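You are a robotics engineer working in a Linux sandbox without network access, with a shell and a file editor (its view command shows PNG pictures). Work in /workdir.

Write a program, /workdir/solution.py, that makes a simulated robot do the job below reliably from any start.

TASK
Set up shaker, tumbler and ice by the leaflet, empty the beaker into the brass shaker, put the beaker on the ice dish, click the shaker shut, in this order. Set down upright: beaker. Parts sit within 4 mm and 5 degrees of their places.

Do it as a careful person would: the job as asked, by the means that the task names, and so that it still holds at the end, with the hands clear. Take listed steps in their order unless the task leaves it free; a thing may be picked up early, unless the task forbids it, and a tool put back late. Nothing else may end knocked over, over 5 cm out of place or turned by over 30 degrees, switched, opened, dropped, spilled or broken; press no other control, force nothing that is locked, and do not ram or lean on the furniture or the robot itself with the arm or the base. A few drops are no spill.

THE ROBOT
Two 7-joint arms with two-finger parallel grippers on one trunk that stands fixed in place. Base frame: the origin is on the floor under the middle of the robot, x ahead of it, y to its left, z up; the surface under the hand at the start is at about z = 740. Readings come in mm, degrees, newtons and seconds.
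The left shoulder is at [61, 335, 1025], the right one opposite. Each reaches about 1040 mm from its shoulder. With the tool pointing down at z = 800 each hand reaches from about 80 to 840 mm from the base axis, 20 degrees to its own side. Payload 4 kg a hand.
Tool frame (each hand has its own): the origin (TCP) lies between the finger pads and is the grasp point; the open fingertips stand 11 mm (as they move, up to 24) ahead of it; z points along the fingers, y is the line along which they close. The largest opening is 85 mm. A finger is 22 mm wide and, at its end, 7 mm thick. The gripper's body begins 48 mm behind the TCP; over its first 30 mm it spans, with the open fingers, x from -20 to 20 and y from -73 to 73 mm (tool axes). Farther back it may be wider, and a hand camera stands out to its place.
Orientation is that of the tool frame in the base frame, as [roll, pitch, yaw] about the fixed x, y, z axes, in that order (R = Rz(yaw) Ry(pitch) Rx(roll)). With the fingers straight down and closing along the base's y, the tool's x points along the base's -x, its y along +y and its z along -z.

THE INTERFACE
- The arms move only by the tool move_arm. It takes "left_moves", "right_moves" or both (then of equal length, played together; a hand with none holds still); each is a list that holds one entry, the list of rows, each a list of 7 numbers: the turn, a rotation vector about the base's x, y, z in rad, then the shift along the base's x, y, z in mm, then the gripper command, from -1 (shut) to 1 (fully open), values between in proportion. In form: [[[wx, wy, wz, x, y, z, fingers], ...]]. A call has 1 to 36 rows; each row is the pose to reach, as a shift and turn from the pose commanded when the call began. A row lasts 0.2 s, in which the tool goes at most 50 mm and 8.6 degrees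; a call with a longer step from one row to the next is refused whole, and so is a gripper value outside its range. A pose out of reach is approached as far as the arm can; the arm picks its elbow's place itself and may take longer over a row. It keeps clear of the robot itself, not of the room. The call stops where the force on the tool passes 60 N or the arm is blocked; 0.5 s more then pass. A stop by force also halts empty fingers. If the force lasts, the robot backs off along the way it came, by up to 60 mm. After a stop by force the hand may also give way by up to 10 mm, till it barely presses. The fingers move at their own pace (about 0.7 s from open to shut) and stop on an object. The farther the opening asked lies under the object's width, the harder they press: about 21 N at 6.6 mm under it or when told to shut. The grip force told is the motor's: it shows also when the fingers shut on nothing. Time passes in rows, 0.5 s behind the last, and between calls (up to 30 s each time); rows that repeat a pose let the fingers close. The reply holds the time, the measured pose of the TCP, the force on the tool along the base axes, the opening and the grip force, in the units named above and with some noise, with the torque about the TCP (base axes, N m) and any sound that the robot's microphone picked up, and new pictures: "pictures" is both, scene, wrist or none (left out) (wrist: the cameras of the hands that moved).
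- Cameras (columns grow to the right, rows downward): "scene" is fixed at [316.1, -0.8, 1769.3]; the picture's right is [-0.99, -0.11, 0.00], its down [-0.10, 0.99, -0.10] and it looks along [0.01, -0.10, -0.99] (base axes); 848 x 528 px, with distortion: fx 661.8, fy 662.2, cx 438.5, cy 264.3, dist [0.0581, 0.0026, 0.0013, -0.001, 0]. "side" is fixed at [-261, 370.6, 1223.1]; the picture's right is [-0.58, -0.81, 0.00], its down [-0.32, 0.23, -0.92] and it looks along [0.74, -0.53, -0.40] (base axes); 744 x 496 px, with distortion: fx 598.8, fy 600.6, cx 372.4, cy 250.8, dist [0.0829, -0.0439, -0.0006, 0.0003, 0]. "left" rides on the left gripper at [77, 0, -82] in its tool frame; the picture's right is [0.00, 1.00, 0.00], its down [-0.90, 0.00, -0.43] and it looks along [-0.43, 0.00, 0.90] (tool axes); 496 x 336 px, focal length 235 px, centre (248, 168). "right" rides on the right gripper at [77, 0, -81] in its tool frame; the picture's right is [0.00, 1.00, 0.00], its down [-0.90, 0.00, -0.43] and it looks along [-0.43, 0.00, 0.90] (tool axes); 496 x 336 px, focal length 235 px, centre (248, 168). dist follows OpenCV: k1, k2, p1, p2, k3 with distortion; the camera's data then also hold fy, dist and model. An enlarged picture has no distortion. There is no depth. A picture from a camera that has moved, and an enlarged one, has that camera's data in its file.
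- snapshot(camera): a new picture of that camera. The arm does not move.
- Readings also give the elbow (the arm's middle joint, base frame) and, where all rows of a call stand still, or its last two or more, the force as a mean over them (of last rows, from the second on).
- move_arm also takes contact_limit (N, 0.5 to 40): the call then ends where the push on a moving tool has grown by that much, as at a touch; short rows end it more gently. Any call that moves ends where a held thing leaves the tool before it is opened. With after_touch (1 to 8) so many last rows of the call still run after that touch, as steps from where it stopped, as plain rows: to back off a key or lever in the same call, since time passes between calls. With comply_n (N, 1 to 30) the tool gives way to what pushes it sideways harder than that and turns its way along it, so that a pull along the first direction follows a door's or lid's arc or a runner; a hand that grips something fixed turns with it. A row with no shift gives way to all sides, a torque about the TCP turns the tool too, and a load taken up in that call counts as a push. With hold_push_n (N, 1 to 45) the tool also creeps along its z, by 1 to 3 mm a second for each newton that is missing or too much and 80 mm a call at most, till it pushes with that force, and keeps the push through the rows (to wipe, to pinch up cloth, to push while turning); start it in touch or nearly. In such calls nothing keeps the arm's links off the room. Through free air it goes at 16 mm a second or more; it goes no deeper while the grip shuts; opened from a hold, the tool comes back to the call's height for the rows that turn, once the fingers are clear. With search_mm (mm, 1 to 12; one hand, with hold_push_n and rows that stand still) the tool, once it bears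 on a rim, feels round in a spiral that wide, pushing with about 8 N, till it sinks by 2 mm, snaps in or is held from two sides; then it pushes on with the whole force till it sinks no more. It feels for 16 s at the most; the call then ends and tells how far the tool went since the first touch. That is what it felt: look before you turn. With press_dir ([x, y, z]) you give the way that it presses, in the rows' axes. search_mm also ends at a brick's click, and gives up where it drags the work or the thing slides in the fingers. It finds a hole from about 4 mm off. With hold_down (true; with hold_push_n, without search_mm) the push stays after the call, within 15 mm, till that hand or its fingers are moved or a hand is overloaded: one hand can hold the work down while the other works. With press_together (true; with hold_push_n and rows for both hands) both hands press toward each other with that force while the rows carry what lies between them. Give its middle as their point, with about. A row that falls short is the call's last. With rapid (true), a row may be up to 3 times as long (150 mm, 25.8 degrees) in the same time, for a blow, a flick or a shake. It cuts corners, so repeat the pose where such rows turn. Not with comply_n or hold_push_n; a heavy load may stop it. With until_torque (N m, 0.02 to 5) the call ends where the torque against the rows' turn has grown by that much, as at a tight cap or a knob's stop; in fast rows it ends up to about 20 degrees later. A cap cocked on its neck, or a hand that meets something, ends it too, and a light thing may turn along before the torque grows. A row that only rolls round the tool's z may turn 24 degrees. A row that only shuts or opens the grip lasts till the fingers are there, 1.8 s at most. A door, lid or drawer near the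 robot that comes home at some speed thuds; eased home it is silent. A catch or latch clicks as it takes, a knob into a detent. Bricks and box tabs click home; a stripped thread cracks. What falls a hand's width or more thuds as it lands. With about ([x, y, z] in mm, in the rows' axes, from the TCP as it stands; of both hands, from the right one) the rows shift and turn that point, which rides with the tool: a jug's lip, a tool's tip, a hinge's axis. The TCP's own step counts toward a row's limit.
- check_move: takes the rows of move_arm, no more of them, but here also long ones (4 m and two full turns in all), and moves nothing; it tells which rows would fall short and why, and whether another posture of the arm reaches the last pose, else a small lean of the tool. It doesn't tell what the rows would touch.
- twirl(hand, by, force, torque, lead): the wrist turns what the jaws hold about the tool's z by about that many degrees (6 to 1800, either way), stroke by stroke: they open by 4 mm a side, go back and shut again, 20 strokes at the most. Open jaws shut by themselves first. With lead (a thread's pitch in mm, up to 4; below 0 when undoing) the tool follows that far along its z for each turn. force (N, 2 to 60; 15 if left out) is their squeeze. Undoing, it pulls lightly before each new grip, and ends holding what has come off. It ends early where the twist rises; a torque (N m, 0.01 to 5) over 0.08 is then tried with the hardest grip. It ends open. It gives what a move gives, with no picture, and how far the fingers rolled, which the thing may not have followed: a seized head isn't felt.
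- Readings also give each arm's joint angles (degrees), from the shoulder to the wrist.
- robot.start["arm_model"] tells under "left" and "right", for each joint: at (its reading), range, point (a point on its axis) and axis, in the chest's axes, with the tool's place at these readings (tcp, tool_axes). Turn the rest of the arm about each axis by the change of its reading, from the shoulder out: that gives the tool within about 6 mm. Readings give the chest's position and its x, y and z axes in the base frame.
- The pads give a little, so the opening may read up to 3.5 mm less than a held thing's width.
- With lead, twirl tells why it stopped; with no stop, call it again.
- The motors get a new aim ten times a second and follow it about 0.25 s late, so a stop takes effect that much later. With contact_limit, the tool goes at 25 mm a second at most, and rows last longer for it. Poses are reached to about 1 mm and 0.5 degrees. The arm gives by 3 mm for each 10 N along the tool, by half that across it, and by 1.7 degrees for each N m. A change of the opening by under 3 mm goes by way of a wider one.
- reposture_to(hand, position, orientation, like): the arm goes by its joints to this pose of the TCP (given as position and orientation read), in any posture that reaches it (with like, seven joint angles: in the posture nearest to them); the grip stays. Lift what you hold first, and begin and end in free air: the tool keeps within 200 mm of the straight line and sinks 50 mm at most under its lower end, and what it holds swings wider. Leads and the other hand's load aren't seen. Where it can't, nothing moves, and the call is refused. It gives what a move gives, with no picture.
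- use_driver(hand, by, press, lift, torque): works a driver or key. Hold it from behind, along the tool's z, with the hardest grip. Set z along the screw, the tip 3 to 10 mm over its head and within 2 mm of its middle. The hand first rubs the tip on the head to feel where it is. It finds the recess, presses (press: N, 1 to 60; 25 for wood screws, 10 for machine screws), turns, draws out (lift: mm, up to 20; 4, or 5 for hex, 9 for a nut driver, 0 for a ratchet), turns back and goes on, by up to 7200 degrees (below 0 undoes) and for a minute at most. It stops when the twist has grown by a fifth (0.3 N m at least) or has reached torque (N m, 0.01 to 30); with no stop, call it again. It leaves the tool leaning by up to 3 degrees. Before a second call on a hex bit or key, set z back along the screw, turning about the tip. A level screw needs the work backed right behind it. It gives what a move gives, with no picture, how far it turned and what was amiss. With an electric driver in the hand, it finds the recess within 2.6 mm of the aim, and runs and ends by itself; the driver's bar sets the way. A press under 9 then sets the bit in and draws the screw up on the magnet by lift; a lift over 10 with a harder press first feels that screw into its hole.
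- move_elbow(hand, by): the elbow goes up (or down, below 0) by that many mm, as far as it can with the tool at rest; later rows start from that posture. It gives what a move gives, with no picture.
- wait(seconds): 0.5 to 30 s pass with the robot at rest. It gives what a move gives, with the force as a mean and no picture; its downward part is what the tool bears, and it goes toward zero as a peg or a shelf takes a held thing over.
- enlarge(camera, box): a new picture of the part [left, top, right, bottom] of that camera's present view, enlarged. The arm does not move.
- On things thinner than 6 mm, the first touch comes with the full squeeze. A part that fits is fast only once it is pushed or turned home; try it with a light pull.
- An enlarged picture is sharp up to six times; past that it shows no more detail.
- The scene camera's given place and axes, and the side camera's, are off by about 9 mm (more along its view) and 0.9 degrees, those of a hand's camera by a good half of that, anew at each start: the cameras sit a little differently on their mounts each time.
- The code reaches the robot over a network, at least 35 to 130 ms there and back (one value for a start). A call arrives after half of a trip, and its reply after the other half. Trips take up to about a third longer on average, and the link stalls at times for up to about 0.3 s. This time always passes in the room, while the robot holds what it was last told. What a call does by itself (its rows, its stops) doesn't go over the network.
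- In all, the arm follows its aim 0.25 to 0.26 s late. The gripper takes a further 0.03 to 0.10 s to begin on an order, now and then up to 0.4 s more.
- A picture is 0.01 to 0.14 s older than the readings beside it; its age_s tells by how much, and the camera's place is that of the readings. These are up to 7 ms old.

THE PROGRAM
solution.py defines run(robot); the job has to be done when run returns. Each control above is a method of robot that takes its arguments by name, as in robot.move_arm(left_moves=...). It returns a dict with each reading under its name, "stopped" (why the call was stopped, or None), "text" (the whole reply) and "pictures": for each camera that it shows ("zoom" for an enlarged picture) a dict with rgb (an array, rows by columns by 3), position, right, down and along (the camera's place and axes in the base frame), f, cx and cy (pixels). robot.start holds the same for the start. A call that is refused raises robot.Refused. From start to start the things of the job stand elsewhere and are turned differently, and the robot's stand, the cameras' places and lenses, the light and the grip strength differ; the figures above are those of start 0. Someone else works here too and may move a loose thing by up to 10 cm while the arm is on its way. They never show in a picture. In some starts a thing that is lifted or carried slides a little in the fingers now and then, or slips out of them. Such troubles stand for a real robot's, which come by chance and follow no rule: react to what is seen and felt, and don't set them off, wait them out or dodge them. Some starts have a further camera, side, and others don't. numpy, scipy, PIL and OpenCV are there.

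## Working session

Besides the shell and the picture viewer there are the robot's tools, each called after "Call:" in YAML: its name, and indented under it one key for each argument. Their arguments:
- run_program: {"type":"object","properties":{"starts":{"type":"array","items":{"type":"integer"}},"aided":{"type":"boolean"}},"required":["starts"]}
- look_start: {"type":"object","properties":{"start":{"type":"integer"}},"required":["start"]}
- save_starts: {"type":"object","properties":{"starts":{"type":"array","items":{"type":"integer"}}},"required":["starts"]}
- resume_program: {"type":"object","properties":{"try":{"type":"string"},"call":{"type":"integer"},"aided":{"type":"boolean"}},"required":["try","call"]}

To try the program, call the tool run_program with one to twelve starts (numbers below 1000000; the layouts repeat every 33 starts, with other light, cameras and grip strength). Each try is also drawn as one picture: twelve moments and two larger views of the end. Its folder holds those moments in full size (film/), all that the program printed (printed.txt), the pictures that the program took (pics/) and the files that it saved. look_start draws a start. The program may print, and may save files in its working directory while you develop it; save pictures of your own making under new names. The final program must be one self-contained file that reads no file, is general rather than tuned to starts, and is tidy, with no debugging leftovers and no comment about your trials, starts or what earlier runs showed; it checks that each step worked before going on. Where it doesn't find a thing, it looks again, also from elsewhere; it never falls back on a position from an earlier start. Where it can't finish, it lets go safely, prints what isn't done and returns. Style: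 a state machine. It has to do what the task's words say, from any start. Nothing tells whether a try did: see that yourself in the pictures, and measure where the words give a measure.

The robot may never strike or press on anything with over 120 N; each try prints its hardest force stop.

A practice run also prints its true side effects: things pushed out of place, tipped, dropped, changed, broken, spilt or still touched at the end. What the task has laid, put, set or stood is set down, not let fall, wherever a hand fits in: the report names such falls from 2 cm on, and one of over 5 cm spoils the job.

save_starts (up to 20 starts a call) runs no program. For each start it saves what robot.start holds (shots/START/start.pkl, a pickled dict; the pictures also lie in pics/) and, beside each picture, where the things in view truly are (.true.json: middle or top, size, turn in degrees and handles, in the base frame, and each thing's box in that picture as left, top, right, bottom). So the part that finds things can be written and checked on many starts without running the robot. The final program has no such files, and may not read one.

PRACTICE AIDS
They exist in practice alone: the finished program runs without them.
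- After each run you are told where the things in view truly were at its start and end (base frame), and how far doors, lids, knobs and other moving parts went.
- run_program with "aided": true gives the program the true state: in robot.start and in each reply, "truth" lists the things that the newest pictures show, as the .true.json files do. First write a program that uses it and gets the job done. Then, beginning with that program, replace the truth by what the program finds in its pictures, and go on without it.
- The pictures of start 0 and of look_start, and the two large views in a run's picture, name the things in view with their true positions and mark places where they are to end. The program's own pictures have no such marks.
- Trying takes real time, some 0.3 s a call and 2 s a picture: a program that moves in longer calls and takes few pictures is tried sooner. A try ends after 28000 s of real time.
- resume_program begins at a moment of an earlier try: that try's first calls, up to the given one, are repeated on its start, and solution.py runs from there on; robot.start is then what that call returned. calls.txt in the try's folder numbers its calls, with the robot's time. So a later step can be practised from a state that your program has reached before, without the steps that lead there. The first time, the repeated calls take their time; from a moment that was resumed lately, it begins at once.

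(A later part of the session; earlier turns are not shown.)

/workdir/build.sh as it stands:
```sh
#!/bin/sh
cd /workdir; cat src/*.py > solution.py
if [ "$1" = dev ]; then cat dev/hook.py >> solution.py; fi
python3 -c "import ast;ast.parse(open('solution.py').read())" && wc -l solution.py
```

```bash
cd /workdir && cat src/60_hand.py
```

```text
# ---------------------------------------------------------------- a hand with its camera

class Hand:
    """Moves clear of the scene's things, looks at them, and plans how to take them and set them down."""

    def __init__(self, link, side, scene):
        self.arm, self.scene = Arm(link, side), scene
        self.mount = Pose()
        self.first_view = self.view(link.robot.start["pictures"][side], 7)
        self.camera = self.arm.pose.inverse() @ self.first_view.told
        self.held, self.parked, self.tangled = None, False, False

    # moving

    @property
    def body(self):
        return Body(HOLDS[self.held.kind].width if self.held else self.arm.opening, self.held)

    @property
    def holds(self):
        return self.held is not None and self.arm.width > HOLDS[self.held.kind].width - 9

    def move(self, *way, **options):
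        """Moves; gives whether a touch that was asked for ended the move. Any other stop is trouble."""
        stopped = self.arm.move(*way, **options)
        if self.held and not self.holds:
            raise Trouble(f"the {self.held.kind} slipped out of the fingers")
        if stopped and not ("contact_limit" in options and "force" in stopped):
            self.tangled = True
            raise Trouble(stopped)
        return bool(stopped)

    def way_to(self, goal, slack=np.inf):
        """A clear way that the arm can follow, to end within slack of its easiest posture; or None."""
        kinematics, fits = self.arm.kinematics, []
        easy = kinematics.easy_postures([goal])[0][0]
        for long_way in (False, True):
            way = route(self.body, self.arm.aim, goal, self.scene.others(), long_way)
            if way:
                (posture,), (margin,) = kinematics.follow(self.arm.joints, [way])
                off = np.abs(posture - easy)
                off[[0, 2]] *= min(1, abs(posture[1]) / 20)
                if margin > 2 and off.max() < slack:
                    fits.append((off.max() + 60 * long_way, way))
        return next((way for _, way in sorted(fits, key=lambda fit: fit[0]) if self.arm.reaches(way)), None)

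    def aloft(self, azimuth, heading):
        """A pose with the fingers down, high above the things and at an easy distance from the shoulder."""
        azimuth = self.arm.sign * np.clip(self.arm.sign * azimuth, -45, 70)
        return Pose(self.arm.kinematics.shoulder + 420 * level(azimuth), tool_axes(heading)).at_height(TABLE + 305)

    def untangle(self, goal):
        """Goes by the joints, high above the things, into the posture that suits the goal."""
        arm, kinematics = self.arm, self.arm.kinematics
        here, there = (self.aloft(arm.outward(backed_off(pose, WRIST).p), heading_of(pose)) for pose in (arm.aim, goal))
        arm.move(raised(arm.aim, TABLE + 230), here)
        if arm.pose.p[2] < TABLE + 270:
            arm.move(raised(arm.aim, TABLE + 305))
        if arm.pose.p[2] < TABLE + 240:
            raise Trouble("the arm cannot rise")
        like = kinematics.follow(kinematics.easy_postures([goal])[0], [[there]])[0]
        place, axes = kinematics.forward(like)[:2]
        if not arm.reposture(Pose(place[0], axes[0]), like[0]):
            for pose in (here, there):
                arm.reposture(pose, kinematics.easy_postures([pose])[0][0])
        self.tangled = False

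    def travel(self, goal):
        """Goes to a pose over the things; the beaker is kept upright, and carried gently while it is full."""
        beaker = self.held is not None and self.held.kind == "beaker"
        full = beaker and self.scene.beaker_full
        way = self.way_to(goal) if beaker else None if self.tangled else self.way_to(goal, 75)
        self.parked = False
        if way is None and not full:
            self.untangle(goal)
            way = self.way_to(goal)
        if way is None:
            raise Trouble("there is no clear way")
        self.move(*way, **({"speed": 110, "spin": 25} if full else {}), gently=self.held is not None, rest=1)

    def park(self):
        if not self.parked:
            self.travel(self.aloft(42 * self.arm.sign, 42 * self.arm.sign))
            self.parked = True

    # looking

    def view(self, picture, margin=2.5):
        view = View(picture, self.mount)
        view.hidden = finger_mask(view, self.arm.pose, self.arm.width, margin)
        return view

    def enlarged(self, left, top, width, height):
        box = [int(left), int(top), int(left + width), int(top + height)]
        return self.arm.link.call("enlarge", camera=self.arm.side, box=box)["pictures"]["zoom"]

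    def wide_picture(self):
        """All that the camera sees, put together from four enlarged quarters."""
        height, width = np.array(self.first_view.rgb.shape[:2]) // 2
        tiles = [[self.enlarged(x, y, width, height) for x in (0, width)] for y in (0, height)]
        return dict(tiles[0][0], rgb=np.vstack([np.hstack([tile["rgb"] for tile in row]) for row in tiles]))

    def close_view(self, point, radius):
        """An enlarged view of the ball round a point."""
        lens, full = self.first_view, np.array(self.first_view.rgb.shape[1::-1], float)
        seen = (self.arm.pose @ self.camera @ self.mount).local(point)
        depth = max(seen[2], 40)
        size = full * np.clip(2 * lens.f * radius / depth / full[1], 0.2, 1)
        corner = np.clip(lens.centre + lens.f * seen[:2] / depth - size / 2, 0, full - size)
        return self.view(self.enlarged(*corner, *size))

    def look_from(self, target, heading, lean, distance):
        """Brings the camera as near to that viewpoint as is comfortable."""
        choices = []
        for more_lean, farther, turned in product((0, -8, 8, 16, -16, 28), (0, -40, 40, 90), (0, -25, 25, -60, 60)):
            R = tool_axes(heading + turned, lean + more_lean)
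            eye = target - (distance + farther) * R @ unit([-0.2, 0, 1])
            choices.append((abs(more_lean) / 8 + abs(farther) / 64 + abs(turned) / 24, Pose(eye - R @ self.camera.p, R)))
        costs, poses = zip(*choices)
        tight = self.body.gaps(poses, self.scene.others()).min(1) < 25
        costs = np.array(costs) + np.where(tight, np.inf, 0.5 * effort(self.arm, poses))
        if not np.isfinite(costs.min()):
            raise Trouble("there is no place to look from")
        self.travel(poses[int(costs.argmin())])

    def look_round(self, target, viewpoints, radius=None):
        """Views of a place from (heading, lean, distance), with headings counted from the arm's own way out.

        A viewpoint that cannot be reached is left out, as long as there is another one.
        """
        views = []
        for k, (heading, lean, distance) in enumerate(viewpoints):
            try:
                self.look_from(target, self.arm.outward(target) + heading * self.arm.sign, lean, distance)
            except Trouble:
                if not views and k == len(viewpoints) - 1:
                    raise
            else:
                views.append(self.close_view(target, radius) if radius else self.view(self.wide_picture(), 7))
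        return views

    def calibrate(self, views, rough):
        """Sets the camera's mount right by views of the stand; gives the stand's pose."""
        fits = []
        for pose, yaw in product((guess_stand(views)[1], rough), (0, 180)):
            self.mount.p, self.mount.R = np.zeros(3), np.eye(3)
            fits.append((*fit_mount(SHAPES["stand"], pose @ about_z(yaw), views), self.mount.p, self.mount.R))
        pose, score, self.mount.p, self.mount.R = max(fits, key=lambda fit: fit[1])
        if score < 0.4:
            raise Trouble("the stand is not seen well")
        return pose

    def recognise(self, thing, others):
        """The thing as seen from here, with a low score if it is no longer about where it was."""
        views = [self.close_view(thing.centre, min(thing.size, 100) + 14)]
        seen = Thing(thing.kind, *fit_pose(thing.shape, thing.pose, views, 5, opaque(others), LEVEL))
        seen.score *= looks_right(seen, views)
        return seen

    def fit_held(self, view, sway):
        """The held thing where the view shows it; it may have slid on the pads, and swayed by some degrees."""
        held, fits = self.held, [Thing(self.held.kind, self.held.pose, 0.0)]
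        down = unit(-self.arm.pose.R[2] * [1, 0, 1])
        pads = np.array([(x, 0, fingertip(self.arm.width) - z) for x in (-10, 0, 10) for z in range(0, 40, 5)])
        for sunk, aside in product(range(-6, 31, 6), range(-12, 13, 6)):
            guess = held.pose.shifted(sunk * down + aside * np.cross(down, [0, 1, 0]))
            fit = Thing(held.kind, *fit_pose(CLOSE_SHAPES[held.kind], guess, [view], 5, freedom=[4, 2, 4, 0.01, sway, 0.01]))
            if fit.distance(pads).min() < 0:
                fits.append(fit)
        return max(fits, key=lambda fit: fit.score - 0.0015 * np.linalg.norm(fit.centre - held.centre))

    def look_at_held(self):
        """Measures how the thing sits in the fingers; gives the view, whose camera is in the tool frame.

        Reflections hide a small sway of the tumbler or a cube, so only a plain one is believed there.
        """
        held, tool = self.held, self.arm.pose
        view = self.close_view(tool(held.centre), held.size + 8)
        view.told = tool.inverse() @ view.told
        seen = self.fit_held(view, 5)
        if held.kind in ("tumbler", "cube"):
            steady = self.fit_held(view, 0.01)
            seen = seen if seen.pose.gap(held.pose)[1] > 4.5 and seen.score > steady.score + 0.04 else steady
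        self.held = seen if seen.score > 0.33 else Thing(held.kind, held.pose, 0.0)
        return view

    def look_past_held(self, base, spot):
        """The base that the held thing is over, as this hand sees it round the spot."""
        views = [self.close_view(spot, min(base.shape.radius, 90) + 12)]
        hiding = opaque([Thing(self.held.kind, self.arm.pose @ self.held.pose)])
        seen = Thing(base.kind, *fit_pose(base.shape, base.pose, views, 4, hiding, LEVEL_UNTURNED))
        return seen if seen.score > 0.33 and seen.pose.gap(base.pose)[0] < 4 else Thing(base.kind, base.pose, seen.score)

    # planning

    def rate(self, poses, hold, things, lift):
        """The cost of opening or closing the hand at each pose, and of coming and going there."""
        wide, shut = Body(hold.opening), Body(hold.width)
        costs = wide.crowding(poses, things) + shut.crowding(poses, things)
        for distance in (0.4 * STAND_OFF, STAND_OFF):
            costs += wide.crowding([backed_off(pose, distance) for pose in poses], things) / 2
        for stage in (poses, [backed_off(pose) for pose in poses], [pose.shifted(lift * UP) for pose in poses]):
            free = np.flatnonzero(np.isfinite(costs))
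            if len(free):
                costs[free] += effort(self.arm, [stage[k] for k in free]) / 3
        return costs

    def ways_to_take(self, name, target):
        """Grips for the thing, in its own frame, with what each costs, setting it down at the target included."""
        thing, ways = self.scene[name], []
        hold = HOLDS[thing.kind]
        for grip, cost in hold.grips:
            grips = [about_z(yaw) @ grip for yaw in hold.yaws]
            picks = [thing.pose @ grip for grip in grips]
            places = [target.tool(grip.inverse(), hold.width) for grip in grips]
            taking = self.rate(picks, hold, self.scene.others(name), 100)
            setting = self.rate(places, hold, self.scene.others(name, *target.entered), target.lift)
            for pick, grip, first in zip(picks, grips, taking):
                turns = np.array([pick.gap(place)[1] for place in places]) / 120
                ways.append((cost + first + (setting + turns).min(), grip))
        return [way for way in ways if np.isfinite(way[0])]

    def yaw_to_set_down(self, target):
        """How the held thing is best turned about its axis when it is set down at the target."""
        hold = HOLDS[self.held.kind]
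        places = [target.tool(self.held.pose @ about_z(yaw), hold.width) for yaw in hold.yaws]
        costs = self.rate(places, hold, self.scene.others(*target.entered), target.lift)
        costs += np.array([self.arm.aim.gap(place)[1] for place in places]) / 120
        if not np.isfinite(costs.min()):
            raise Trouble(f"there is no room to set the {self.held.kind} down")
        return hold.yaws[int(costs.argmin())]

    def ways_to_pour(self, held, start, joints):
        """Ways to pour a beaker held like that into the shaker, as the arguments of pouring_way, the easiest first."""
        shaker, bare, choices = self.scene["shaker"], Body(HOLDS["beaker"].width), []
        own = heading_of(held.pose.inverse())
        for aside in (0, -30, 30, -55, 55, -75, 75, -90, 90):
            clear = (gap for gap in range(14, 48, 4)
                     if bare.gaps(pouring_way(shaker, held, -own, aside, gap), [shaker]).min() > 8)
            choices += [(heading - own, heading + aside, gap) for gap in islice(clear, 1) for heading in range(0, 360, 15)]
        ways = [pouring_way(shaker, held, *choice) for choice in choices]
        costs = np.array([gap / 8 + start.gap(way[0])[1] / 90 for (_, _, gap), way in zip(choices, ways)])
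        start = raised(start, ways[0][0].p[2])
        postures, margins = self.arm.kinematics.follow(joints, [crossing(start, way[0], 4) + way for way in ways])
        costs += strain(self.arm, [way[-1] for way in ways], postures, margins)
        laden, others = Body(HOLDS["beaker"].width, held), self.scene.others("shaker", "beaker")
        for k in np.flatnonzero(np.isfinite(costs)):
            gap = laden.gaps(ways[k], others).min()
            costs[k] += 20 / gap if gap > 7 else np.inf
        return [choices[k] for k in np.argsort(costs) if np.isfinite(costs[k])]

    def could_pour(self, grip):
        pick = self.scene["beaker"].pose @ grip
        joints = self.arm.kinematics.easy_postures([pick])[0][0]
        return len(self.ways_to_pour(Thing("beaker", grip.inverse()), pick, joints)) > 2


class Target:
    """Where a thing is to be set down, and how far above that its foot may meet a rim.

    A cube is let go where the fingertips get no deeper into the vessel, at the height deepest.
    """

    def __init__(self, pose, rim=5.0, deepest=-np.inf, entered=()):
        self.pose, self.rim, self.deepest, self.entered = pose, rim, deepest, entered
        self.lift = rim + 40

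    def tool(self, held, width):
        """The tool's pose at letting go of a thing that has the pose held in the tool frame."""
        return raised(self.pose @ held.inverse(), self.deepest + fingertip(width))
```

```bash
cd /workdir && sed -n 1,290p src/70_job.py
```

```text
# ---------------------------------------------------------------- the job

class Step:
    """Putting a thing of some kind on or in a base; steps of one stage may be done in any order.

    The seat is where its foot belongs in the base's frame, and rim how far above that the foot may catch.
    The fingertips go at most depth below a vessel's rim. A part that clicks home is pushed with up to push.
    A stacked cube glances off the lower one unless it is held quite level.
    """

    def __init__(self, stage, words, kind, base, seat, rim, depth=None, push=0.0, stacked=False):
        self.stage, self.words, self.kind, self.base, self.seat = stage, words, kind, base, Pose(seat)
        self.rim, self.depth, self.push, self.stacked = rim, depth, push, stacked


STEPS = (
    Step(1, "the shaker in the large well", "shaker", "stand", [Stand.WELLS["shaker"][0], 0, Stand.FLOOR], 12),
    Step(1, "the tumbler in the small well", "tumbler", "stand", [Stand.WELLS["tumbler"][0], 0, Stand.FLOOR], 12),
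    Step(2, "the first cube in the shaker", "cube", "shaker", [0, 0, 3.5], 63, depth=35),
    Step(3, "the second cube in the shaker", "cube", "shaker", [0, 0, 40.5], 63, depth=35, stacked=True),
    Step(4, "the third cube in the tumbler", "cube", "tumbler", [0, 0, 8], 25, depth=0),
    Step(5, "the ice dish lying level", "dish", "board", [0, 0, 0], 5),
    Step(6, "the beaker emptied into the shaker and stood on the dish", "beaker", "dish", [0, 0, Dish.FLOOR], 5),
    Step(7, "the strainer in the shaker", "strainer", "shaker", [0, 0, 110.5], 8),
    Step(8, "the lid clicked on", "lid", "shaker", [0, 0, 109], 9, push=19),
    Step(9, "the cap clicked on", "cap", "lid", [0, 0, 40], 18, push=13),
)
CUBES = ("cube 1", "cube 2", "cube 3")
NAMES = ("leaflet", "dish", "shaker", "beaker", "lid", "strainer", "tumbler", "cap") + CUBES
TRIES = 8
ICE_PLAY = 9.0
FINGER_REACH = 70.0

# By how much a held thing stands farther out towards the camera than its outline makes it seem.
SEEN_SHORT = {"cube": 0.7, "strainer": 0.4, "lid": 0.7}

# Where to try after landing on a rim, as distance and direction from the hand's heading.
NUDGES = [size * level(a) for size, a in [(0, 0), *product((1.6, 3.2), (0, 180)), *product((1.6, 3), (60, 240, 120, 300)),
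                                          (4.8, 0), (4.8, 180)]]

# Viewpoints are (heading, lean, distance). Those over the table come after a place,
# given from the stand and out to the hand's own side.
OVER_THE_TABLE = (((20, 310), 80, 15, 390), ((-50, 220), 0, 0, 390), ((100, 260), 0, 25, 400))
OVER_IT_AGAIN = (((-90, 340), 30, 10, 340), ((130, 340), 60, 25, 340), ((130, 110), -20, 25, 340), ((-90, 110), -40, 20, 340))
ROUND_THE_STAND = ((-80, 42, 300), (0, 32, 300), (80, 15, 300))
ROUND_A_PLACE = ((70, 0, 280), (0, 35, 280), (-70, 30, 280))
FROM_ABOVE = ((0, 11.3, 240),)
FROM_TWO_SIDES = ((40, 32, 230), (-40, 32, 230))


def level_gap(a, b):
    return float(np.linalg.norm((a - b)[:2]))


class Job:
    """The state machine: each state is a method that returns the next state."""

    def __init__(self, robot):
        self.link, self.scene = Link(robot), Scene()
        self.left, self.right = (Hand(self.link, side, self.scene) for side in HANDS)
        self.hand = self.right
        self.steps, self.placed = list(STEPS), []
        self.views, self.region, self.last_seen = [], None, None
        self.tries = self.looks = self.misses = self.slides = self.clicks_before = 0
        self.name = self.grip = self.target = self.yaw = self.origin = None
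        self.setting_aside = self.seated = False

    def run(self):
        state = self.survey
        while state:
            try:
                state = state()
            except (Trouble, self.link.robot.Refused) as trouble:
                last_resort = {self.give_up: self.finish, self.finish: None}
                state = last_resort.get(state, self.retry(trouble, self.recover))

    def retry(self, why, state):
        """That state, as long as there are tries left for the step."""
        print(f"Trouble: {why}")
        self.tries += 1
        return state if self.tries < TRIES else self.give_up

    @property
    def step(self):
        return self.steps[0]

    @property
    def clicked(self):
        return self.step.push > 0 and self.link.clicks > self.clicks_before

    def use(self, hand):
        """Makes it the working hand, with the other one out of its way."""
        (self.right if hand is self.left else self.left).park()
        self.hand = hand
        return hand

    def nearer_hand(self, point):
        return self.use(self.left if point[1] > self.scene["stand"].pose.p[1] else self.right)

    # finding the things

    def set_stand(self, pose):
        """The board lies under the stand; till all things are found, room is left for them round it."""
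        self.scene.things.update(stand=Thing("stand", pose), board=Thing("board", pose.at_height(TABLE)))
        self.scene.things["unseen"] = Thing("unseen", pose.at_height(TABLE))

    def over_the_table(self, hand, viewpoints):
        views, middle = [], self.scene["stand"].pose.p
        for (ahead, out), heading, lean, distance in viewpoints:
            hand.look_from(middle + [ahead, out * hand.arm.sign, 10], heading * hand.arm.sign, lean, distance)
            views.append(hand.view(hand.wide_picture(), 7))
        return views

    def survey(self):
        """Looks over the table with each hand, and sets each hand's camera right by the stand."""
        known, self.views = self.views + [self.left.first_view, self.right.first_view], []
        self.set_stand(max((guess_stand([view]) for view in known), key=lambda guess: guess[0])[1])
        self.scene.things["leaflet"] = Thing("leaflet", Pose(self.scene["board"].pose.p + [200, 0, 0]))
        for hand in (self.right, self.left):
            self.use(hand)
            views = self.over_the_table(hand, OVER_THE_TABLE)
            views += hand.look_round(self.scene["stand"].centre, ROUND_THE_STAND)
            self.views += views
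            self.set_stand(hand.calibrate(views, self.scene["stand"].pose))
        del self.scene.things["leaflet"]
        self.region = (self.scene["stand"].pose.p + [50, 0, 0], np.array([290, 480]))
        return self.take_stock

    def take_stock(self):
        """Finds in the newest views whatever is missing."""
        things, search = self.scene.things, Search(self.views, *self.region)
        things.pop("unseen", None)
        missing = [name for name in NAMES if name not in things]
        for kind in dict.fromkeys(map(kind_of, missing)):
            names = [name for name in missing if kind_of(name) == kind]
            if kind == "cube" and "dish" in things and self.looks == 0:
                search = Search(self.views, things["dish"].centre, 200)
            lost = self.name in names and self.last_seen is not None
            hints = [self.last_seen, Pose(self.last_seen.p), self.origin or self.last_seen] if lost else []
            found = search.find(kind, self.scene.others(), hints)
            if lost and kind != "cube" and level_gap(self.last_seen.p, self.target.pose.p) < 60:
                found = sorted(found + [self.seen_at_target(self.views)], key=lambda thing: -thing.score)
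            sure = (0.15 if kind == "leaflet" else 0.36) * (1 - 0.08 * self.looks)
            things.update((name, thing) for name, thing in zip(names, found) if thing.score > sure)
        if any(name not in things for name in NAMES):
            return self.look_again
        self.looks, self.last_seen = 0, None
        return self.choose if self.target else self.examine_ice

    def seen_at_target(self, views):
        """The thing in hand as it may lie on its target, out of true."""
        kind = kind_of(self.name)
        pose, hiding = self.target.pose.shifted(5 * UP), opaque(self.scene.others(self.name, *self.placed))
        for reach in (14, 4):
            pose, score = fit_pose(SHAPES[kind], pose, views, reach, hiding)
        seen = Thing(kind, pose)
        seen.score = score * looks_right(seen, views)
        return seen

    def look_again(self):
        """Takes new views: first round the place where a lost thing was, then over the whole table."""
        self.looks += 1
        if self.looks > 4:
            print("Not found:", ", ".join(name for name in NAMES if name not in self.scene.things))
            return self.give_up
        self.set_stand(self.scene["stand"].pose)
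        if self.last_seen is not None and self.looks == 1:
            place = np.append(self.last_seen.p[:2], np.clip(self.last_seen.p[2], TABLE + 25, TABLE + 80))
            self.views, self.region = self.nearer_hand(place).look_round(place, ROUND_A_PLACE), (place, 190)
            self.forget_what_has_moved(place)
            return self.take_stock
        viewpoints = OVER_THE_TABLE if self.looks == 3 else OVER_IT_AGAIN
        for hand in (self.hand, self.right if self.hand is self.left else self.left):
            self.views = self.views[-9:] + self.over_the_table(self.use(hand), viewpoints)
        self.region = (self.scene["stand"].pose.p + [50, 0, 0], np.array([290, 540]))
        return self.take_stock

    def forget_what_has_moved(self, place):
        """What has moved one thing may have moved its neighbours."""
        for name in self.loose("leaflet"):
            thing = self.scene[name]
            if level_gap(thing.centre, place) < 130:
                seen = fit_resting(thing.kind, thing.pose, self.views, 4, self.scene.others(name, "unseen"))
                if seen.score < 0.55 * min(thing.score, 0.6):
                    del self.scene.things[name]

    def examine_ice(self):
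        """The clear cubes get a closer look."""
        centres = np.array([self.scene[name].centre for name in CUBES])
        middle = centres.mean(0)
        radius = np.linalg.norm(centres - middle, axis=1).max() + 30
        views = self.nearer_hand(middle).look_round(middle, ROUND_A_PLACE, radius) + self.views
        for name in CUBES:
            self.scene.things[name] = fit_resting("cube", self.scene[name].pose, views, 7, self.scene.others(name))
        return self.choose

    def loose(self, *but):
        """The names of the things that are on the table and not yet at their places."""
        return [name for name in NAMES if name in self.scene.things and name not in (*self.placed, *but)]

    def lose(self, pose):
        """Goes to look for the thing in hand, round the pose where it last was."""
        self.scene.things.pop(self.name, None)
        self.last_seen, self.seated = pose, False
        return self.look_again

    # one step: choose, approach, grasp, (pour,) carry, let down, (press,) release, check, (push home)

    def target_for(self, step):
        base = self.scene[step.base]
        if step.kind == "dish":
            dish = self.scene["dish"].pose
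            steady = dish.tilt < 3 and stays_level(SHAPES["dish"], dish, self.scene.others("dish"), 12)
            return Target(dish if steady else self.scene.free_place("dish", dish, 42, 4) or dish)
        if step.depth is None:
            return Target(base.pose @ step.seat, step.rim)
        inside = [name for name in self.placed if name in CUBES]
        return Target(base.pose @ step.seat, step.rim, base.pose.p[2] + base.shape.height - step.depth, [step.base] + inside)

    def choose_grip(self, names):
        """Chooses one of the things, the hand and the grip; after a failure, chance has a say in it."""
        per_degree = 0.6 if self.step.stacked else -0.4
        ways = [(cost + 0.5 * (hand is not self.hand) + per_degree * self.scene[name].pose.tilt, name, hand, grip)
                for name in names for hand in (self.left, self.right) for cost, grip in hand.ways_to_take(name, self.target)]
        chance = np.random.default_rng(self.tries).uniform(0, 1.5 * max(0, self.tries - 1), len(ways))
        for k in np.argsort([way[0] for way in ways] + chance)[:30]:
            _, name, hand, grip = ways[k]
            if not self.to_be_poured(name) or hand.could_pour(grip):
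                self.name, self.grip = name, grip
                self.use(hand)
                return True
        return False

    def to_be_poured(self, name):
        return name == "beaker" and self.scene.beaker_full and not self.setting_aside

    def choose(self):
        """Chooses the next step, and how to take its thing."""
        if not self.steps:
            return self.finish
        self.name, self.setting_aside, self.seated = None, False, False
        for step in [step for step in self.steps if step.stage == self.step.stage]:
            self.steps.insert(0, self.steps.pop(self.steps.index(step)))
            self.target = self.target_for(step)
            if step.kind == "dish" and (self.target.pose is self.scene["dish"].pose or self.tries > 3):
                self.name, self.target, self.seated = "dish", Target(self.scene["dish"].pose), True
                return self.check
            if self.choose_grip([name for name in self.loose() if kind_of(name) == step.kind]):
                return self.approach
        return self.retry(f"there is no room to handle the {self.step.kind}", self.make_room)

    def make_room(self):
        """Sets aside the loose thing that is nearest to the step's thing or to its target; failing that, the thing itself."""
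        own = next(name for name in self.loose() if kind_of(name) == self.step.kind)
        crowded = np.vstack([pose(SHAPES[self.step.kind].skin()) for pose in (self.scene[own].pose, self.target.pose)])
        gaps = {name: self.scene[name].distance(crowded).min() for name in self.loose("leaflet", "dish", own)}
        self.setting_aside = True
        for name in sorted((name for name in gaps if gaps[name] < 50), key=gaps.get) + [own]:
            place = self.scene.free_place(name, self.scene[name].pose, 240, 55)
            if place and (place.gap(self.scene[name].pose)[0] > 10 or self.scene[name].pose.tilt > 6):
                self.target = Target(place)
                if self.choose_grip([name]):
                    return self.approach
        self.name = own
        return self.lose(self.scene[own].pose)

    def approach(self):
        """Goes over the thing, then nearer, and makes sure each time that it is still there."""
        hand, thing = self.hand, self.scene[self.name]
        hand.arm.opening = HOLDS[thing.kind].opening
        hover = backed_off(thing.pose @ self.grip)
        overhead = raised(hover, thing.centre[2] + thing.size + 35)
        for pose in (overhead, hover) if overhead.p[2] > hover.p[2] + 10 else (hover,):
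            hand.travel(pose)
            seen = hand.recognise(thing, self.scene.others(self.name))
            if seen.score < 0.28:
                return self.retry(f"the {self.name} is not where it was", self.lose(thing.pose))
        self.scene.things[self.name] = seen
        return self.choose if seen.pose.gap(thing.pose)[0] > 5 else self.grasp

    def grasp(self):
        hand, arm, thing = self.hand, self.hand.arm, self.scene[self.name]
        pick = arm.allowing_for_sag(thing.pose @ self.grip)
        hand.move(backed_off(pick, STAND_OFF - 12), speed=60)
        if hand.move(pick, contact_limit=3) and arm.pose.gap(pick)[0] > 3:
            raise Trouble(f"the hand met something on the way to the {self.name}")
        arm.set_fingers(0)
        if abs(arm.width - HOLDS[thing.kind].width) > 5:
```

```bash
cd /workdir && sed -n 291,530p src/70_job.py
```

```text
            raise Trouble(f"the fingers do not hold the {self.name} as they should")
        self.origin, self.misses = self.scene.things.pop(self.name).pose, 0
        hand.held = Thing(thing.kind, between_pads(arm.pose.inverse() @ thing.pose, self.grip.inverse()))
        if hand.move(arm.aim.shifted(25 * UP), contact_limit=14):
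            self.target, self.setting_aside, self.seated = Target(self.origin), True, True
            hand.move(pick, contact_limit=3)
            raise Trouble(f"the {self.name} is stuck")
        return self.pour if self.to_be_poured(self.name) else self.carry

    def pour(self):
        hand, arm, shaker = self.hand, self.hand.arm, self.scene["shaker"]
        self.measure_held()
        for choice in hand.ways_to_pour(hand.held, arm.aim, arm.joints)[:15]:
            way = pouring_way(shaker, hand.held, *choice)
            if arm.reaches(crossing(raised(arm.aim, way[0].p[2]), way[0], 4) + way):
                break
        else:
            raise Trouble("there is no way to pour from this grip")
        hand.travel(way[0])
        self.measure_held()
        way = pouring_way(shaker, hand.held, *choice)
        if not arm.reaches(way):
            raise Trouble("the arm cannot pour from here")
        try:
            hand.move(*way[:len(TIPS_BEFORE)], speed=80, spin=15, gently=True)
            stopped = arm.play(pouring_way(shaker, hand.held, *choice, TIPS_POURING)) or arm.play(way[-1:] * 10)
            if stopped:
                raise Trouble(stopped)
        finally:
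            reached = int(np.argmin([arm.pose.gap(pose)[1] for pose in way]))
            hand.move(*way[reached::-1], speed=120, spin=25, gently=True)
        if holds_drink(hand.look_at_held(), hand.held):
            raise Trouble("there is still drink in the beaker")
        self.scene.beaker_full = False
        return self.carry

    def setting_pose(self):
        held = self.hand.held
        return self.target.tool(held.pose @ about_z(self.yaw), HOLDS[held.kind].width)

    def measure_held(self):
        """Looks how the thing sits in the fingers; one that is not seen there is good only for setting aside."""
        view = self.hand.look_at_held()
        if not self.hand.held.score and not self.setting_aside:
            raise Trouble(f"the {self.name} does not sit in the fingers as it should")
        return view

    def carry(self):
        """Brings the thing over its target, and measures both from there."""
        hand, step, things = self.hand, self.step, self.scene.things
        self.measure_held()
        self.yaw = hand.yaw_to_set_down(self.target)
        hand.travel(self.setting_pose().shifted(self.target.lift * UP))
        self.measure_held()
        if not self.setting_aside and step.base != "board":
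            mouth = self.target.pose.at_height(things[step.base].pose.p[2] + 0.8 * things[step.base].shape.height)
            base = hand.look_past_held(things[step.base], mouth.p)
            if step.base != "dish":
                things[step.base] = base
            elif base.score < 0.15 and self.tries < 2:
                del things["dish"]
                raise Trouble("the dish is not where it was")
            self.target = self.target_for(step)
        if self.target.entered and angle_between(self.setting_pose().axis, -UP) > 6:
            raise Trouble("the cube sits askew in the fingers")
        return self.let_down

    def let_down(self):
        """Lowers the thing till it touches; where it lands on a rim, it tries again a little to one side."""
        hand, arm, target = self.hand, self.hand.arm, self.target
        place = self.setting_pose()
        nudge = NUDGES[self.misses] - [SEEN_SHORT.get(hand.held.kind, 0), 0, 0]
        place = place.shifted(turn(UP, heading_of(place)) @ nudge)
        last = ((6, 25), (0, 10)) if target.entered else ((-8, 6), (-40, 12))
        for height, speed in ((target.rim + 13, 25), (target.rim + 4, 15), *last):
            if hand.move(arm.allowing_for_sag(place).shifted(height * UP), speed=speed, spin=10, contact_limit=2.5):
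                break
        above = arm.pose.p[2] - place.p[2]
        if above < (15 if target.entered else 5.5) or self.setting_aside and self.misses:
            self.seated = True
            return self.press if self.step.push and not self.setting_aside else self.release
        self.misses += 1
        if target.entered or self.misses == len(NUDGES):
            raise Trouble(f"the {self.name} catches on something above its place")
        hand.move(arm.aim.shifted(12 * UP), speed=40, rest=1)
        self.measure_held()
        return self.let_down

    def press(self):
        """Pushes the held part down till it clicks."""
        hand, arm = self.hand, self.hand.arm
        if not self.clicked:
            hand.move(arm.aim.shifted(-12 * UP), speed=5, contact_limit=self.step.push)
            hand.move(arm.pose)
        return self.release

    def release(self):
        hand, arm, target = self.hand, self.hand.arm, self.target
        kind, hand.held = hand.held.kind, None
        self.scene.things[self.name] = Thing(kind, target.pose)
        arm.set_fingers(HOLDS[kind].width + 5 if target.entered else HOLDS[kind].opening)
        hand.move(backed_off(arm.aim), speed=70, rest=1)
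        return self.lose(target.pose) if self.setting_aside else self.check

    def check(self):
        """Looks whether the thing is at its place."""
        hand, target = self.hand, self.target
        thing = self.scene.things[self.name] = Thing(self.step.kind, target.pose)
        hand.arm.opening = FULL_OPENING
        if target.entered:
            return self.check_ice
        views = hand.look_round(thing.centre, FROM_TWO_SIDES, thing.size + 10)
        hiding = opaque(self.scene.others(self.name, *self.placed))
        flat, score = fit_pose(thing.shape, target.pose, views, 5, hiding, LEVEL)
        free = fit_pose(thing.shape, flat, views, 3, hiding)[0]
        if score > 0.25 and flat.gap(target.pose)[0] < 4 and angle_between(free.axis, target.pose.axis) < 5:
            thing.pose, thing.score = flat, score
        elif not self.clicked:
            return self.retry(f"the {self.name} is not at its place", self.lose(target.pose))
        return self.push_home if self.step.push and not self.clicked else self.next_step

    def check_ice(self):
        """Looks down into the vessel and measures the cube against its rim."""
        cube, vessel = self.scene[self.name], self.scene[self.step.base]
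        mouth = vessel.pose(vessel.shape.height * UP)
        views = self.hand.look_round(cube.centre, FROM_ABOVE, cube.size + 10)
        guesses = [cube.pose @ Pose([x, y, 0], turn(UP, yaw))
                   for x, y, yaw in product(range(-10, 11, 5), range(-10, 11, 5), range(-36, 37, 18))]
        pose, score = max((fit_pose(CubeFromAbove(37, 37, 37), guess, views, 4, freedom=LEVEL) for guess in guesses),
                          key=lambda fit: fit[1])
        if score < 0.33:
            return self.retry(f"the {self.name} is not at its place", self.lose(cube.pose))
        wide = self.hand.close_view(mouth, vessel.shape.radius + 8)
        rim, rim_score = fit_pose(CLOSE_SHAPES[vessel.kind], vessel.pose, [wide], 4, freedom=LEVEL_UNTURNED)
        cube.pose = pose.shifted((vessel.pose.p - rim.p) * (rim_score > 0.33))
        return self.centre_ice if mouth[2] - cube.centre[2] < FINGER_REACH else self.next_step

    def centre_ice(self):
        """Slides the vessel's cubes to its axis by the upper one; a skewed pair is first squared up at the wall."""
        hand, arm, middle = self.hand, self.hand.arm, self.target.pose.p
        upper = self.scene[self.name]
        lower = next(self.scene[name] for name in self.placed if name in CUBES) if self.step.stacked else upper
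        low, high = ((cube.pose.p - middle) * [1, 1, 0] for cube in (lower, upper))
        if max(np.linalg.norm(low), np.linalg.norm(high)) < 2.6 or self.slides == 2:
            return self.next_step
        self.slides += 1
        skewed = np.linalg.norm(high - low) > 3.5
        side = max((level(lower.pose.yaw + a) for a in range(0, 360, 90)), key=lambda side: side @ (low - high))
        ends = [ICE_PLAY * side, np.zeros(3)] if skewed else [(high - low) / 2]
        arm.opening = 0
        top = Pose(middle + high / 3 + (upper.shape.height + fingertip(0)) * UP, tool_axes(heading_of(arm.aim)))
        hand.travel(top.shifted(70 * UP))
        hand.move(arm.allowing_for_sag(top).shifted(6 * UP), contact_limit=3)
        hand.move(arm.aim.shifted(-10 * UP), speed=5, contact_limit=2)
        start = arm.pose.p - high
        for end in ends:
            arm.move(arm.aim.shifted((start + end - arm.pose.p) * [1, 1, 0]), speed=5, hold_push_n=2.5)
        lower.pose = lower.pose.shifted(-low if skewed else ends[0] - high)
        hand.move(arm.aim.shifted(8 * UP), speed=15)
        hand.move(arm.aim.shifted(70 * UP), speed=70)
        return self.check

    def push_home(self):
        """Presses on the part's top with the fingertips."""
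        hand, arm, thing = self.hand, self.hand.arm, self.scene[self.name]
        arm.opening = 32 if thing.kind == "lid" else 12
        top = Pose(thing.pose.p + (thing.shape.height + fingertip(arm.opening)) * UP, tool_axes(arm.outward(thing.centre)))
        hand.travel(top.shifted(30 * UP))
        hand.move(arm.allowing_for_sag(top).shifted(-16 * UP), speed=6, contact_limit=32)
        hand.move(top.shifted(50 * UP), speed=70)
        return self.check if self.clicked else self.retry(f"the {self.name} does not click", self.lose(thing.pose))

    def next_step(self):
        print("Done:", self.steps.pop(0).words)
        self.placed.append(self.name)
        self.name, self.origin, self.clicks_before = None, None, self.link.clicks
        self.tries = self.slides = 0
        return self.choose

    # when something went wrong, and the end

    def recover(self):
        """Gets the hand clear, and goes on from wherever the thing is now."""
        hand, arm = self.hand, self.hand.arm
        if self.region is None:
            return self.survey
        if hand.holds:
            if self.seated:
                return self.release
            arm.move(raised(arm.aim, min(arm.aim.p[2] + 40, TABLE + 240)), speed=60)
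            return self.set_aside
        if hand.held:
            self.scene.things[self.name], hand.held = Thing(hand.held.kind, arm.pose @ hand.held.pose), None
        if arm.opening < 1 and arm.width > 3:
            arm.set_fingers(arm.width + 16)
        if arm.pose.p[2] < TABLE + 200:
            arm.move(backed_off(arm.aim), speed=70)
        arm.opening = FULL_OPENING
        if self.name not in self.scene.things:
            return self.look_again
        thing = self.scene[self.name]
        in_vessel = self.target.entered and level_gap(thing.centre, self.target.pose.p) < 25
        return self.check if (self.seated or in_vessel or self.clicked) and not self.setting_aside else self.lose(thing.pose)

    def set_aside(self):
        """Heads for a free, level place, to take the thing anew from there."""
        place = self.scene.free_place(self.name, self.origin, 150, 30)
        self.target, self.setting_aside, self.misses = Target(place or self.origin), True, 0
        return self.carry

    def give_up(self):
        """Sets down what is held, at a free place or else right below, and lets go."""
        hand, arm = self.hand, self.hand.arm
        try:
            if hand.holds and not self.seated:
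                for state in (self.set_aside, self.carry, self.let_down):
                    state()
        except (Trouble, self.link.robot.Refused) as trouble:
            print(f"Trouble: {trouble}")
        if hand.holds and not self.seated:
            arm.move(arm.aim.at_height(TABLE), speed=25, contact_limit=4)
        if arm.opening < 1:
            hand.held = None
            arm.set_fingers(arm.width + 16)
            arm.move(backed_off(arm.aim), speed=70)
        return self.finish

    def finish(self):
        for hand in (self.hand, self.left, self.right):
            try:
                hand.park()
            except (Trouble, self.link.robot.Refused):
                hand.arm.move(raised(hand.arm.aim, TABLE + 300))
        print("Not done: " + "; ".join(step.words for step in self.steps) if self.steps else "The job is done.")


def run(robot):
    Job(robot).run()
```

```bash
cd /workdir && ls runs | tail -20; cat dev/lib.py; cat dev/hook.py; cat dev/res.py
```

```text
022_start59
023_start59
024_start59
025_start34
025_start35
025_start37
025_start39
025_start40
025_start43
025_start44
025_start46
026_start35
027_start66
027_start69
027_start71
027_start82
027_start88
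027_start91
027_start95
027_start98
import pickle,glob,time,sys,os
for _f in sorted(glob.glob('/workdir/src/*.py')): exec(compile(open(_f).read(),_f,'exec'))
np.set_printoptions(precision=2,suppress=True,linewidth=170)
def load(path):
    d=pickle.load(open(path,'rb'))
    for p in d['pics']: p['rgb']=cv2.imdecode(p['png'],1)[:,:,::-1].copy()
    return d
def draw(view,shape,pose,im=None,col=(0,255,0),sc=1):
    if im is None: im=cv2.resize(view.rgb[:,:,::-1],None,fx=sc,fy=sc,interpolation=cv2.INTER_CUBIC)
    P,T=shape.outline(pose.local(view.camera.p))
    for u in view.project(pose(P))[0]:
        u=(u+.5)*sc-.5
        if abs(u).max()<5000: cv2.circle(im,tuple(int(a) for a in np.round(u*16)),12,col,-1,cv2.LINE_AA,4)
    return im
def mont(ims,n,out='v/a.png'):
    H=max(i.shape[0] for i in ims);W=max(i.shape[1] for i in ims)
    ims=[cv2.copyMakeBorder(i,0,H-i.shape[0],0,W-i.shape[1],0) for i in ims]
    while len(ims)%n: ims.append(ims[0]*0)
    cv2.imwrite(out,np.vstack([np.hstack(ims[i:i+n]) for i in range(0,len(ims),n)]))

def stitch(tiles):
    p=dict(tiles[0]); p['rgb']=np.hstack([np.vstack([tiles[0]['rgb'],tiles[1]['rgb']]),np.vstack([tiles[2]['rgb'],tiles[3]['rgb']])]); return p
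KIND={'brass shaker':'shaker','low tumbler':'tumbler','big ice cube':'cube','beaker':'beaker','ice dish':'dish','strainer insert':'strainer','domed shaker lid':'lid','shaker cap':'cap','slate stand':'stand','leaflet':'leaflet','shaker board':'board'}
def prepare(s):
    d=load(f'data/s{s}.pkl'); st=Pose(*d['stand0']) if 'stand0' in d else Pose([518,-70,770],turn(UP,90)); st=st.at_height(750)
    views=[];ice=[]
    for side in HANDS:
        m=Pose();V=[];raw=[]
        for i in range(6):
            p=stitch([p for p in d['pics'] if p['tag']==f'tile{i}' and p.get('side')==side]); v=View(p,m); v.hidden=finger_mask(v,Pose(*p['tool']),p['width'],7); V.append(v); raw.append(p)
        st,sc=fit_mount(SHAPES['stand'],st,V)
        for v,p in zip(V,raw): v.hidden=finger_mask(v,Pose(*p['tool']),p['width'],2.5)
        views+=V
        for p in d['pics']:
            if p.get('side')==side and p['tag'][:-1]=='ice':
                v=View(p,m); v.hidden=finger_mask(v,Pose(*p['tool']),p['width'],2.5); ice.append(v)
    T={}
    for t in d['truth']:
        if not any(np.linalg.norm(np.array(t['centre'])-u['centre'])<5 for u in T.get(KIND[t['name']],[])): T.setdefault(KIND[t['name']],[]).append(t)
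    return st,views,ice,T
def crop(v,things,r,size=240):
    u,z=v.project(things[0].centre); h=v.f*r/z
    if not v.shows(u): return None
    sc=size/(2*h); M=np.array([[sc,0,size/2-sc*u[0]],[0,sc,size/2-sc*u[1]]]); im=cv2.warpAffine(v.rgb[:,:,::-1],M,(size,size),flags=cv2.INTER_CUBIC)
    for t in things:
      P,_=t.shape.outline(t.pose.local(v.camera.p)); U=v.project(t.pose(P))[0]
      for w in U[v.shows(U)]: cv2.circle(im,tuple(int(a) for a in np.round((M@[*w,1])*16)),10,(0,255,0),-1,cv2.LINE_AA,4)
    return im

import io,zlib
def loads(data):
    class U(pickle.Unpickler):
        def persistent_load(s,i):
            return None if i=='robot' else globals()[i[2:]] if i[0]=='c' else STEPS[int(i[2:])] if i[0]=='s' else SHAPES[i[2:]] if i[0]=='h' else np.zeros(*eval(i[2:]))
    return U(io.BytesIO(zlib.decompress(data))).load()
class Run:
    """All enlarged pictures of a run, with tool pose, truth and the state they were taken in."""
    def __init__(s,name):
        s.name=name; L=pickle.load(open(f'/workdir/runs/{name}/log.pkl','rb')); s.L=L; s.ck=L.get('ck',[])
        files=sorted(glob.glob(f'/workdir/runs/{name}/pics/*_zoom.png'),key=lambda f:int(f.split('/')[-1].split('_')[0])); s.shots=[]; last=dict(L['start'])
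        for i,(n,k,r) in enumerate(L['log']):
            if isinstance(r,str): continue
            last.update(r)
            if n=='enlarge' and k['camera'] in HANDS:
                side=k['camera']; ck=[c for c in s.ck if c[0]<=i]
                s.shots.append(dict(call=i+1,side=side,file=files[len(s.shots)] if len(s.shots)<len(files) else None,pic=r['pictures']['zoom'],box=k['box'],truth=r.get('truth',[]),width=last[side+'_grip_width'],
                    tool=Pose(last[side+'_position'],Rotation.from_euler('xyz',last[side+'_orientation'],degrees=True).as_matrix()),ck=ck[-1] if ck else None,state=ck[-1][1] if ck else 'survey'))
        s.job=loads(s.ck[0][3]) if s.ck else None
        s.mount={a:getattr(s.job,a).mount for a in HANDS} if s.job else {a:Pose() for a in HANDS}
    def picture(s,shot): return dict(shot['pic'],rgb=cv2.imread(shot['file'])[:,:,::-1].copy())
    def view(s,shot,margin=2.5):
        v=View(s.picture(shot),s.mount[shot['side']]); v.hidden=finger_mask(v,shot['tool'],shot['width'],margin); return v
    def wide(s,four,margin=7):
        P=[s.picture(a) for a in four]; p=dict(P[0],rgb=np.vstack([np.hstack([P[0]['rgb'],P[1]['rgb']]),np.hstack([P[2]['rgb'],P[3]['rgb']])]))
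        v=View(p,s.mount[four[0]['side']]); v.hidden=finger_mask(v,four[0]['tool'],four[0]['width'],margin); v.shot=four[0]; return v
    def survey(s,side):
        A=[a for a in s.shots if a['side']==side][:24]; return [s.wide(A[i:i+4]) for i in range(0,24,4)]
def true_of(shot,kind,near):
    T=[t for t in shot['truth'] if KIND.get(t['name'])==kind]
    return min(T,key=lambda t:np.linalg.norm(np.array(t['centre'])-near)) if T else None
def held_view(d):
    v=View(d['pic'],Pose(*d['mount'])); tool=Pose(*d['tool']); v.hidden=finger_mask(v,tool,d['width'],2.5); v.told=tool.inverse()@v.told
    return v,Pose(*d['grip']).inverse(),tool.local(np.array(d['truth']['centre'],float))
BETWEEN_PADS=[4, 0.3, 4, 0.5, 5, 0.5]


# ======== dev hook
import pickle, time, traceback
np.set_printoptions(precision=1, suppress=True, linewidth=200)
_KIND={'brass shaker':'shaker','low tumbler':'tumbler','big ice cube':'cube','beaker':'beaker','ice dish':'dish','strainer insert':'strainer','domed shaker lid':'lid','shaker cap':'cap','slate stand':'stand','leaflet':'leaflet','shaker board':'board'}
_LOG=[]; _OUT=[]; _J=[None]; _TRUTH=[]
def _say(*a): _OUT.append(' '.join(str(x) for x in a))
class _Rec:
    def __init__(s,robot): s._r=robot; s.start=robot.start; s.Refused=robot.Refused
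    def __getattr__(s,name):
        if name.startswith('__'): raise AttributeError(name)
        def f(**k):
            try: rep=getattr(s._r,name)(**k)
            except s.Refused as e:
                _LOG.append((name,k,str(e))); _say('   REFUSED',name,e); raise
            _LOG.append((name,k,{**rep,'pictures':{c:{a:b for a,b in p.items() if a!='rgb'} for c,p in (rep.get('pictures') or {}).items()}}))
            if rep.get('truth'): _TRUTH[:]=rep['truth']
            h=[l for l in rep.get('text','').splitlines() if 'heard' in l]
            st=rep.get('stopped')
            if name=='reposture_to': _say('   reposture',k['hand'])
            if name=='check_move' and 'every row is in reach' not in rep['text']: _say('   check:',rep['text'][:150].replace('\n',' '))
            if h or (st and 'as much as was asked' not in st):
                side='left' if 'left_moves' in k else 'right'
                _say(f'   #{len(_LOG)}',(st or '')[:150].replace('the force on the tool changed by as much as was asked; the commanded pose now lies on the row','TOUCH')[:90],h,np.array(rep[side+'_position']),np.array(rep[side+'_wrist_force']),rep[side+'_grip_width'])
            return rep
        return f
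def _err(kind,pose):
    c=pose(SHAPES[kind].middle); T=[t for t in _TRUTH if _KIND.get(t['name'])==kind]
    if not T: return f'{c} t{pose.tilt:.0f}'
    t=min(T,key=lambda t:np.linalg.norm(c-t['centre']))
    return f"err{c-t['centre']} t{pose.tilt:.0f}/{t['tilt']}"+(f" y{wrap(pose.yaw-t['yaw'],90):.0f}" if kind=='cube' else '')
def _wrap(cls,name,after):
    old=getattr(cls,name)
    def new(self,*a,**k):
        if cls is Job: _J[0]=self
        before=getattr(self,'held',None); r=None
        try:
            r=old(self,*a,**k); return r
        finally:
            try: after(self,r,before,*a)
            except Exception as e: _say('hook',name,repr(e))
    new.__name__=name; setattr(cls,name,new)
def _t(j): return f"[{j.link.reply.get('clock',0):.0f}s #{len(_LOG)}]"
def _stock(j,r,b):
    _say(_t(j),'stock',' | '.join(f'{n} {t.score:.2f} {t.centre.round()} t{t.pose.tilt:.0f}' for n,t in j.scene.things.items() if n not in j.placed and n not in('board','unseen')))
_wrap(Job,'take_stock',_stock)
_wrap(Job,'examine_ice',lambda j,r,b:_say(_t(j),'ice',[(round(float(j.scene[n].score),2),_err('cube',j.scene[n].pose)) for n in CUBES]))
def _choose(j,r,b):
    if r==j.approach:
        p=j.scene[j.name].pose@j.grip; _say(_t(j),'choose',j.name,j.hand.arm.side,'grip',j.grip.p,f'head {heading_of(p):.0f} lean {angle_between(p.axis,-UP):.0f}')
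_wrap(Job,'choose',_choose); _wrap(Job,'make_room',_choose)
_wrap(Hand,'calibrate',lambda h,r,b,*a:_say('calib',h.arm.side,h.mount.p,np.degrees(rotvec(h.mount.R)),r and r.p,r and round(r.yaw,2)))
_wrap(Hand,'recognise',lambda h,r,b,t,o:_say(f'  #{len(_LOG)} hover',f'{r.score:.2f}','moved',r.pose.p-t.pose.p,_err(t.kind,r.pose)))
_wrap(Hand,'look_at_held',lambda h,r,b:_say(f'  #{len(_LOG)} held {h.held.score:.2f} w{h.arm.width}','prior',_err(b.kind,h.arm.pose@b.pose),'fit',_err(b.kind,h.arm.pose@h.held.pose)))
_wrap(Hand,'ways_to_pour',lambda h,r,b,*a:_say('  pour',len(r),np.array(r[:1])))
_wrap(Hand,'look_past_held',lambda h,r,b,t,s:_say(f'     base {t.kind} {r.score:.2f}',r.pose.p-t.pose.p,_err(t.kind,r.pose)))
_wrap(Job,'let_down',lambda j,r,b:_say(f'  #{len(_LOG)} down',j.hand.arm.pose.p-j.setting_pose().p,f'head {heading_of(j.hand.arm.pose):.0f} miss {j.misses}',j.hand.arm.force))
_FITS=[]; _BEST=[0]; _fp=fit_pose
def fit_pose(*a,**k):
    r=_fp(*a,**k); _FITS[:]=_FITS[-1:]+[r]
    if isinstance(a[0],CubeFromAbove): _BEST[0]=max(_BEST[0],r[1])
    return r
def _rel(j):
    bs=[t for t in _TRUTH if _KIND.get(t['name'])==j.step.base]
    if not bs: return ''
    return [(*(np.array(t['centre'])-[*bs[0]['centre'][:2],0]).astype(int).tolist(),t['tilt']%90) for t in _TRUTH if t['name']=='big ice cube' and level_gap(np.array(t['centre']),np.array(bs[0]['centre']))<20]
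def _ice(j,r,b):
    t=j.scene.things.get(j.name)
    _say(_t(j),' ice check',t and t.pose.p-j.target.pose.p,f'rim {_FITS[-1][1]:.2f} best {_BEST[0]:.2f}','true',_rel(j))
_wrap(Job,'check_ice',_ice)
def _check(j,r,b):
    _BEST[0]=0
    if j.target.entered: return
    (flat,s),(free,s2)=_FITS; k=kind_of(j.name)
    _say(_t(j),f' check {s:.2f} off',flat.p-j.target.pose.p,_err(k,flat),f'free {s2:.2f}',_err(k,free))
_wrap(Job,'check',_check)
import io,zlib,base64
_CK=[]
class _P(pickle.Pickler):
    def persistent_id(s,o):
        if isinstance(o,_Rec): return 'robot'
        if isinstance(o,type) and globals().get(o.__name__) is o: return 'c:'+o.__name__
        if isinstance(o,Step) and o in STEPS: return 's:%d'%STEPS.index(o)
        for k,v in SHAPES.items():
            if o is v: return 'h:'+k
        if isinstance(o,np.ndarray) and o.size>20000: return 'z:'+repr((o.shape,str(o.dtype)))
def _loads(data,robot):
    class U(pickle.Unpickler):
        def persistent_load(s,i):
            return robot if i=='robot' else globals()[i[2:]] if i[0]=='c' else STEPS[int(i[2:])] if i[0]=='s' else SHAPES[i[2:]] if i[0]=='h' else np.zeros(*eval(i[2:]))
    return U(io.BytesIO(zlib.decompress(data))).load()
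def _state(name):
    old=getattr(Job,name)
    def new(j):
        v,j.views=j.views,[]; f=io.BytesIO()
        try: _P(f).dump(j); _CK.append((len(_LOG),name,j.name,zlib.compress(f.getvalue())))
        finally: j.views=v
        return old(j)
    new.__name__=name; setattr(Job,name,new)
for _n in ('choose','approach','grasp','pour','carry','let_down','release','check','recover','look_again','finish'): _state(_n)
RESUME=None
_print=print
def print(*a): _say(*a)
def run(robot):
    t0=time.time()
    try:
        if RESUME:
            j=_loads(base64.b64decode(RESUME[1]),_Rec(robot)); j.link.reply={**j.link.reply,**robot.start}
            _LOG.extend([('x',{},{})]*RESUME[2])
            for k,v in RESUME[3].items(): setattr(j,k,v)
            Job.survey=lambda s:getattr(s,RESUME[0]); j.run()
        else: Job(_Rec(robot)).run()
    except Exception: _say(traceback.format_exc())
    open('log.txt','w').write('\n'.join(_OUT)+'\n')
    pickle.dump({'start':{k:v for k,v in robot.start.items()},'log':_LOG,'ck':_CK},open('log.pkl','wb'))
    import resource
    _print('\n'.join(l[:70] for l in _OUT if l.startswith(('Trouble','Not','The','Traceback')))[-300:], f'real {time.time()-t0:.0f} mem {resource.getrusage(0).ru_maxrss>>10}')
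"""res.py RUN            list checkpoints;  res.py RUN CALL STATE  build solution.py resuming there"""
import pickle,sys,os,base64
L=pickle.load(open(f'/workdir/runs/{sys.argv[1]}/log.pkl','rb'))
if len(sys.argv)==2: print(' '.join(f'{c}:{n}' + (f'({w})' if n=='approach' else '') for c,n,w,d in L['ck']))
else:
    c,n,w,d=[k for k in L['ck'] if k[0]==int(sys.argv[2]) and k[1]==sys.argv[3]][0]
    os.system('/workdir/build.sh dev')
    open('/workdir/solution.py','a').write(f'\nRESUME=({n!r},{base64.b64encode(d)!r},{c},{sys.argv[4] if len(sys.argv)>4 else {}})\n')
```

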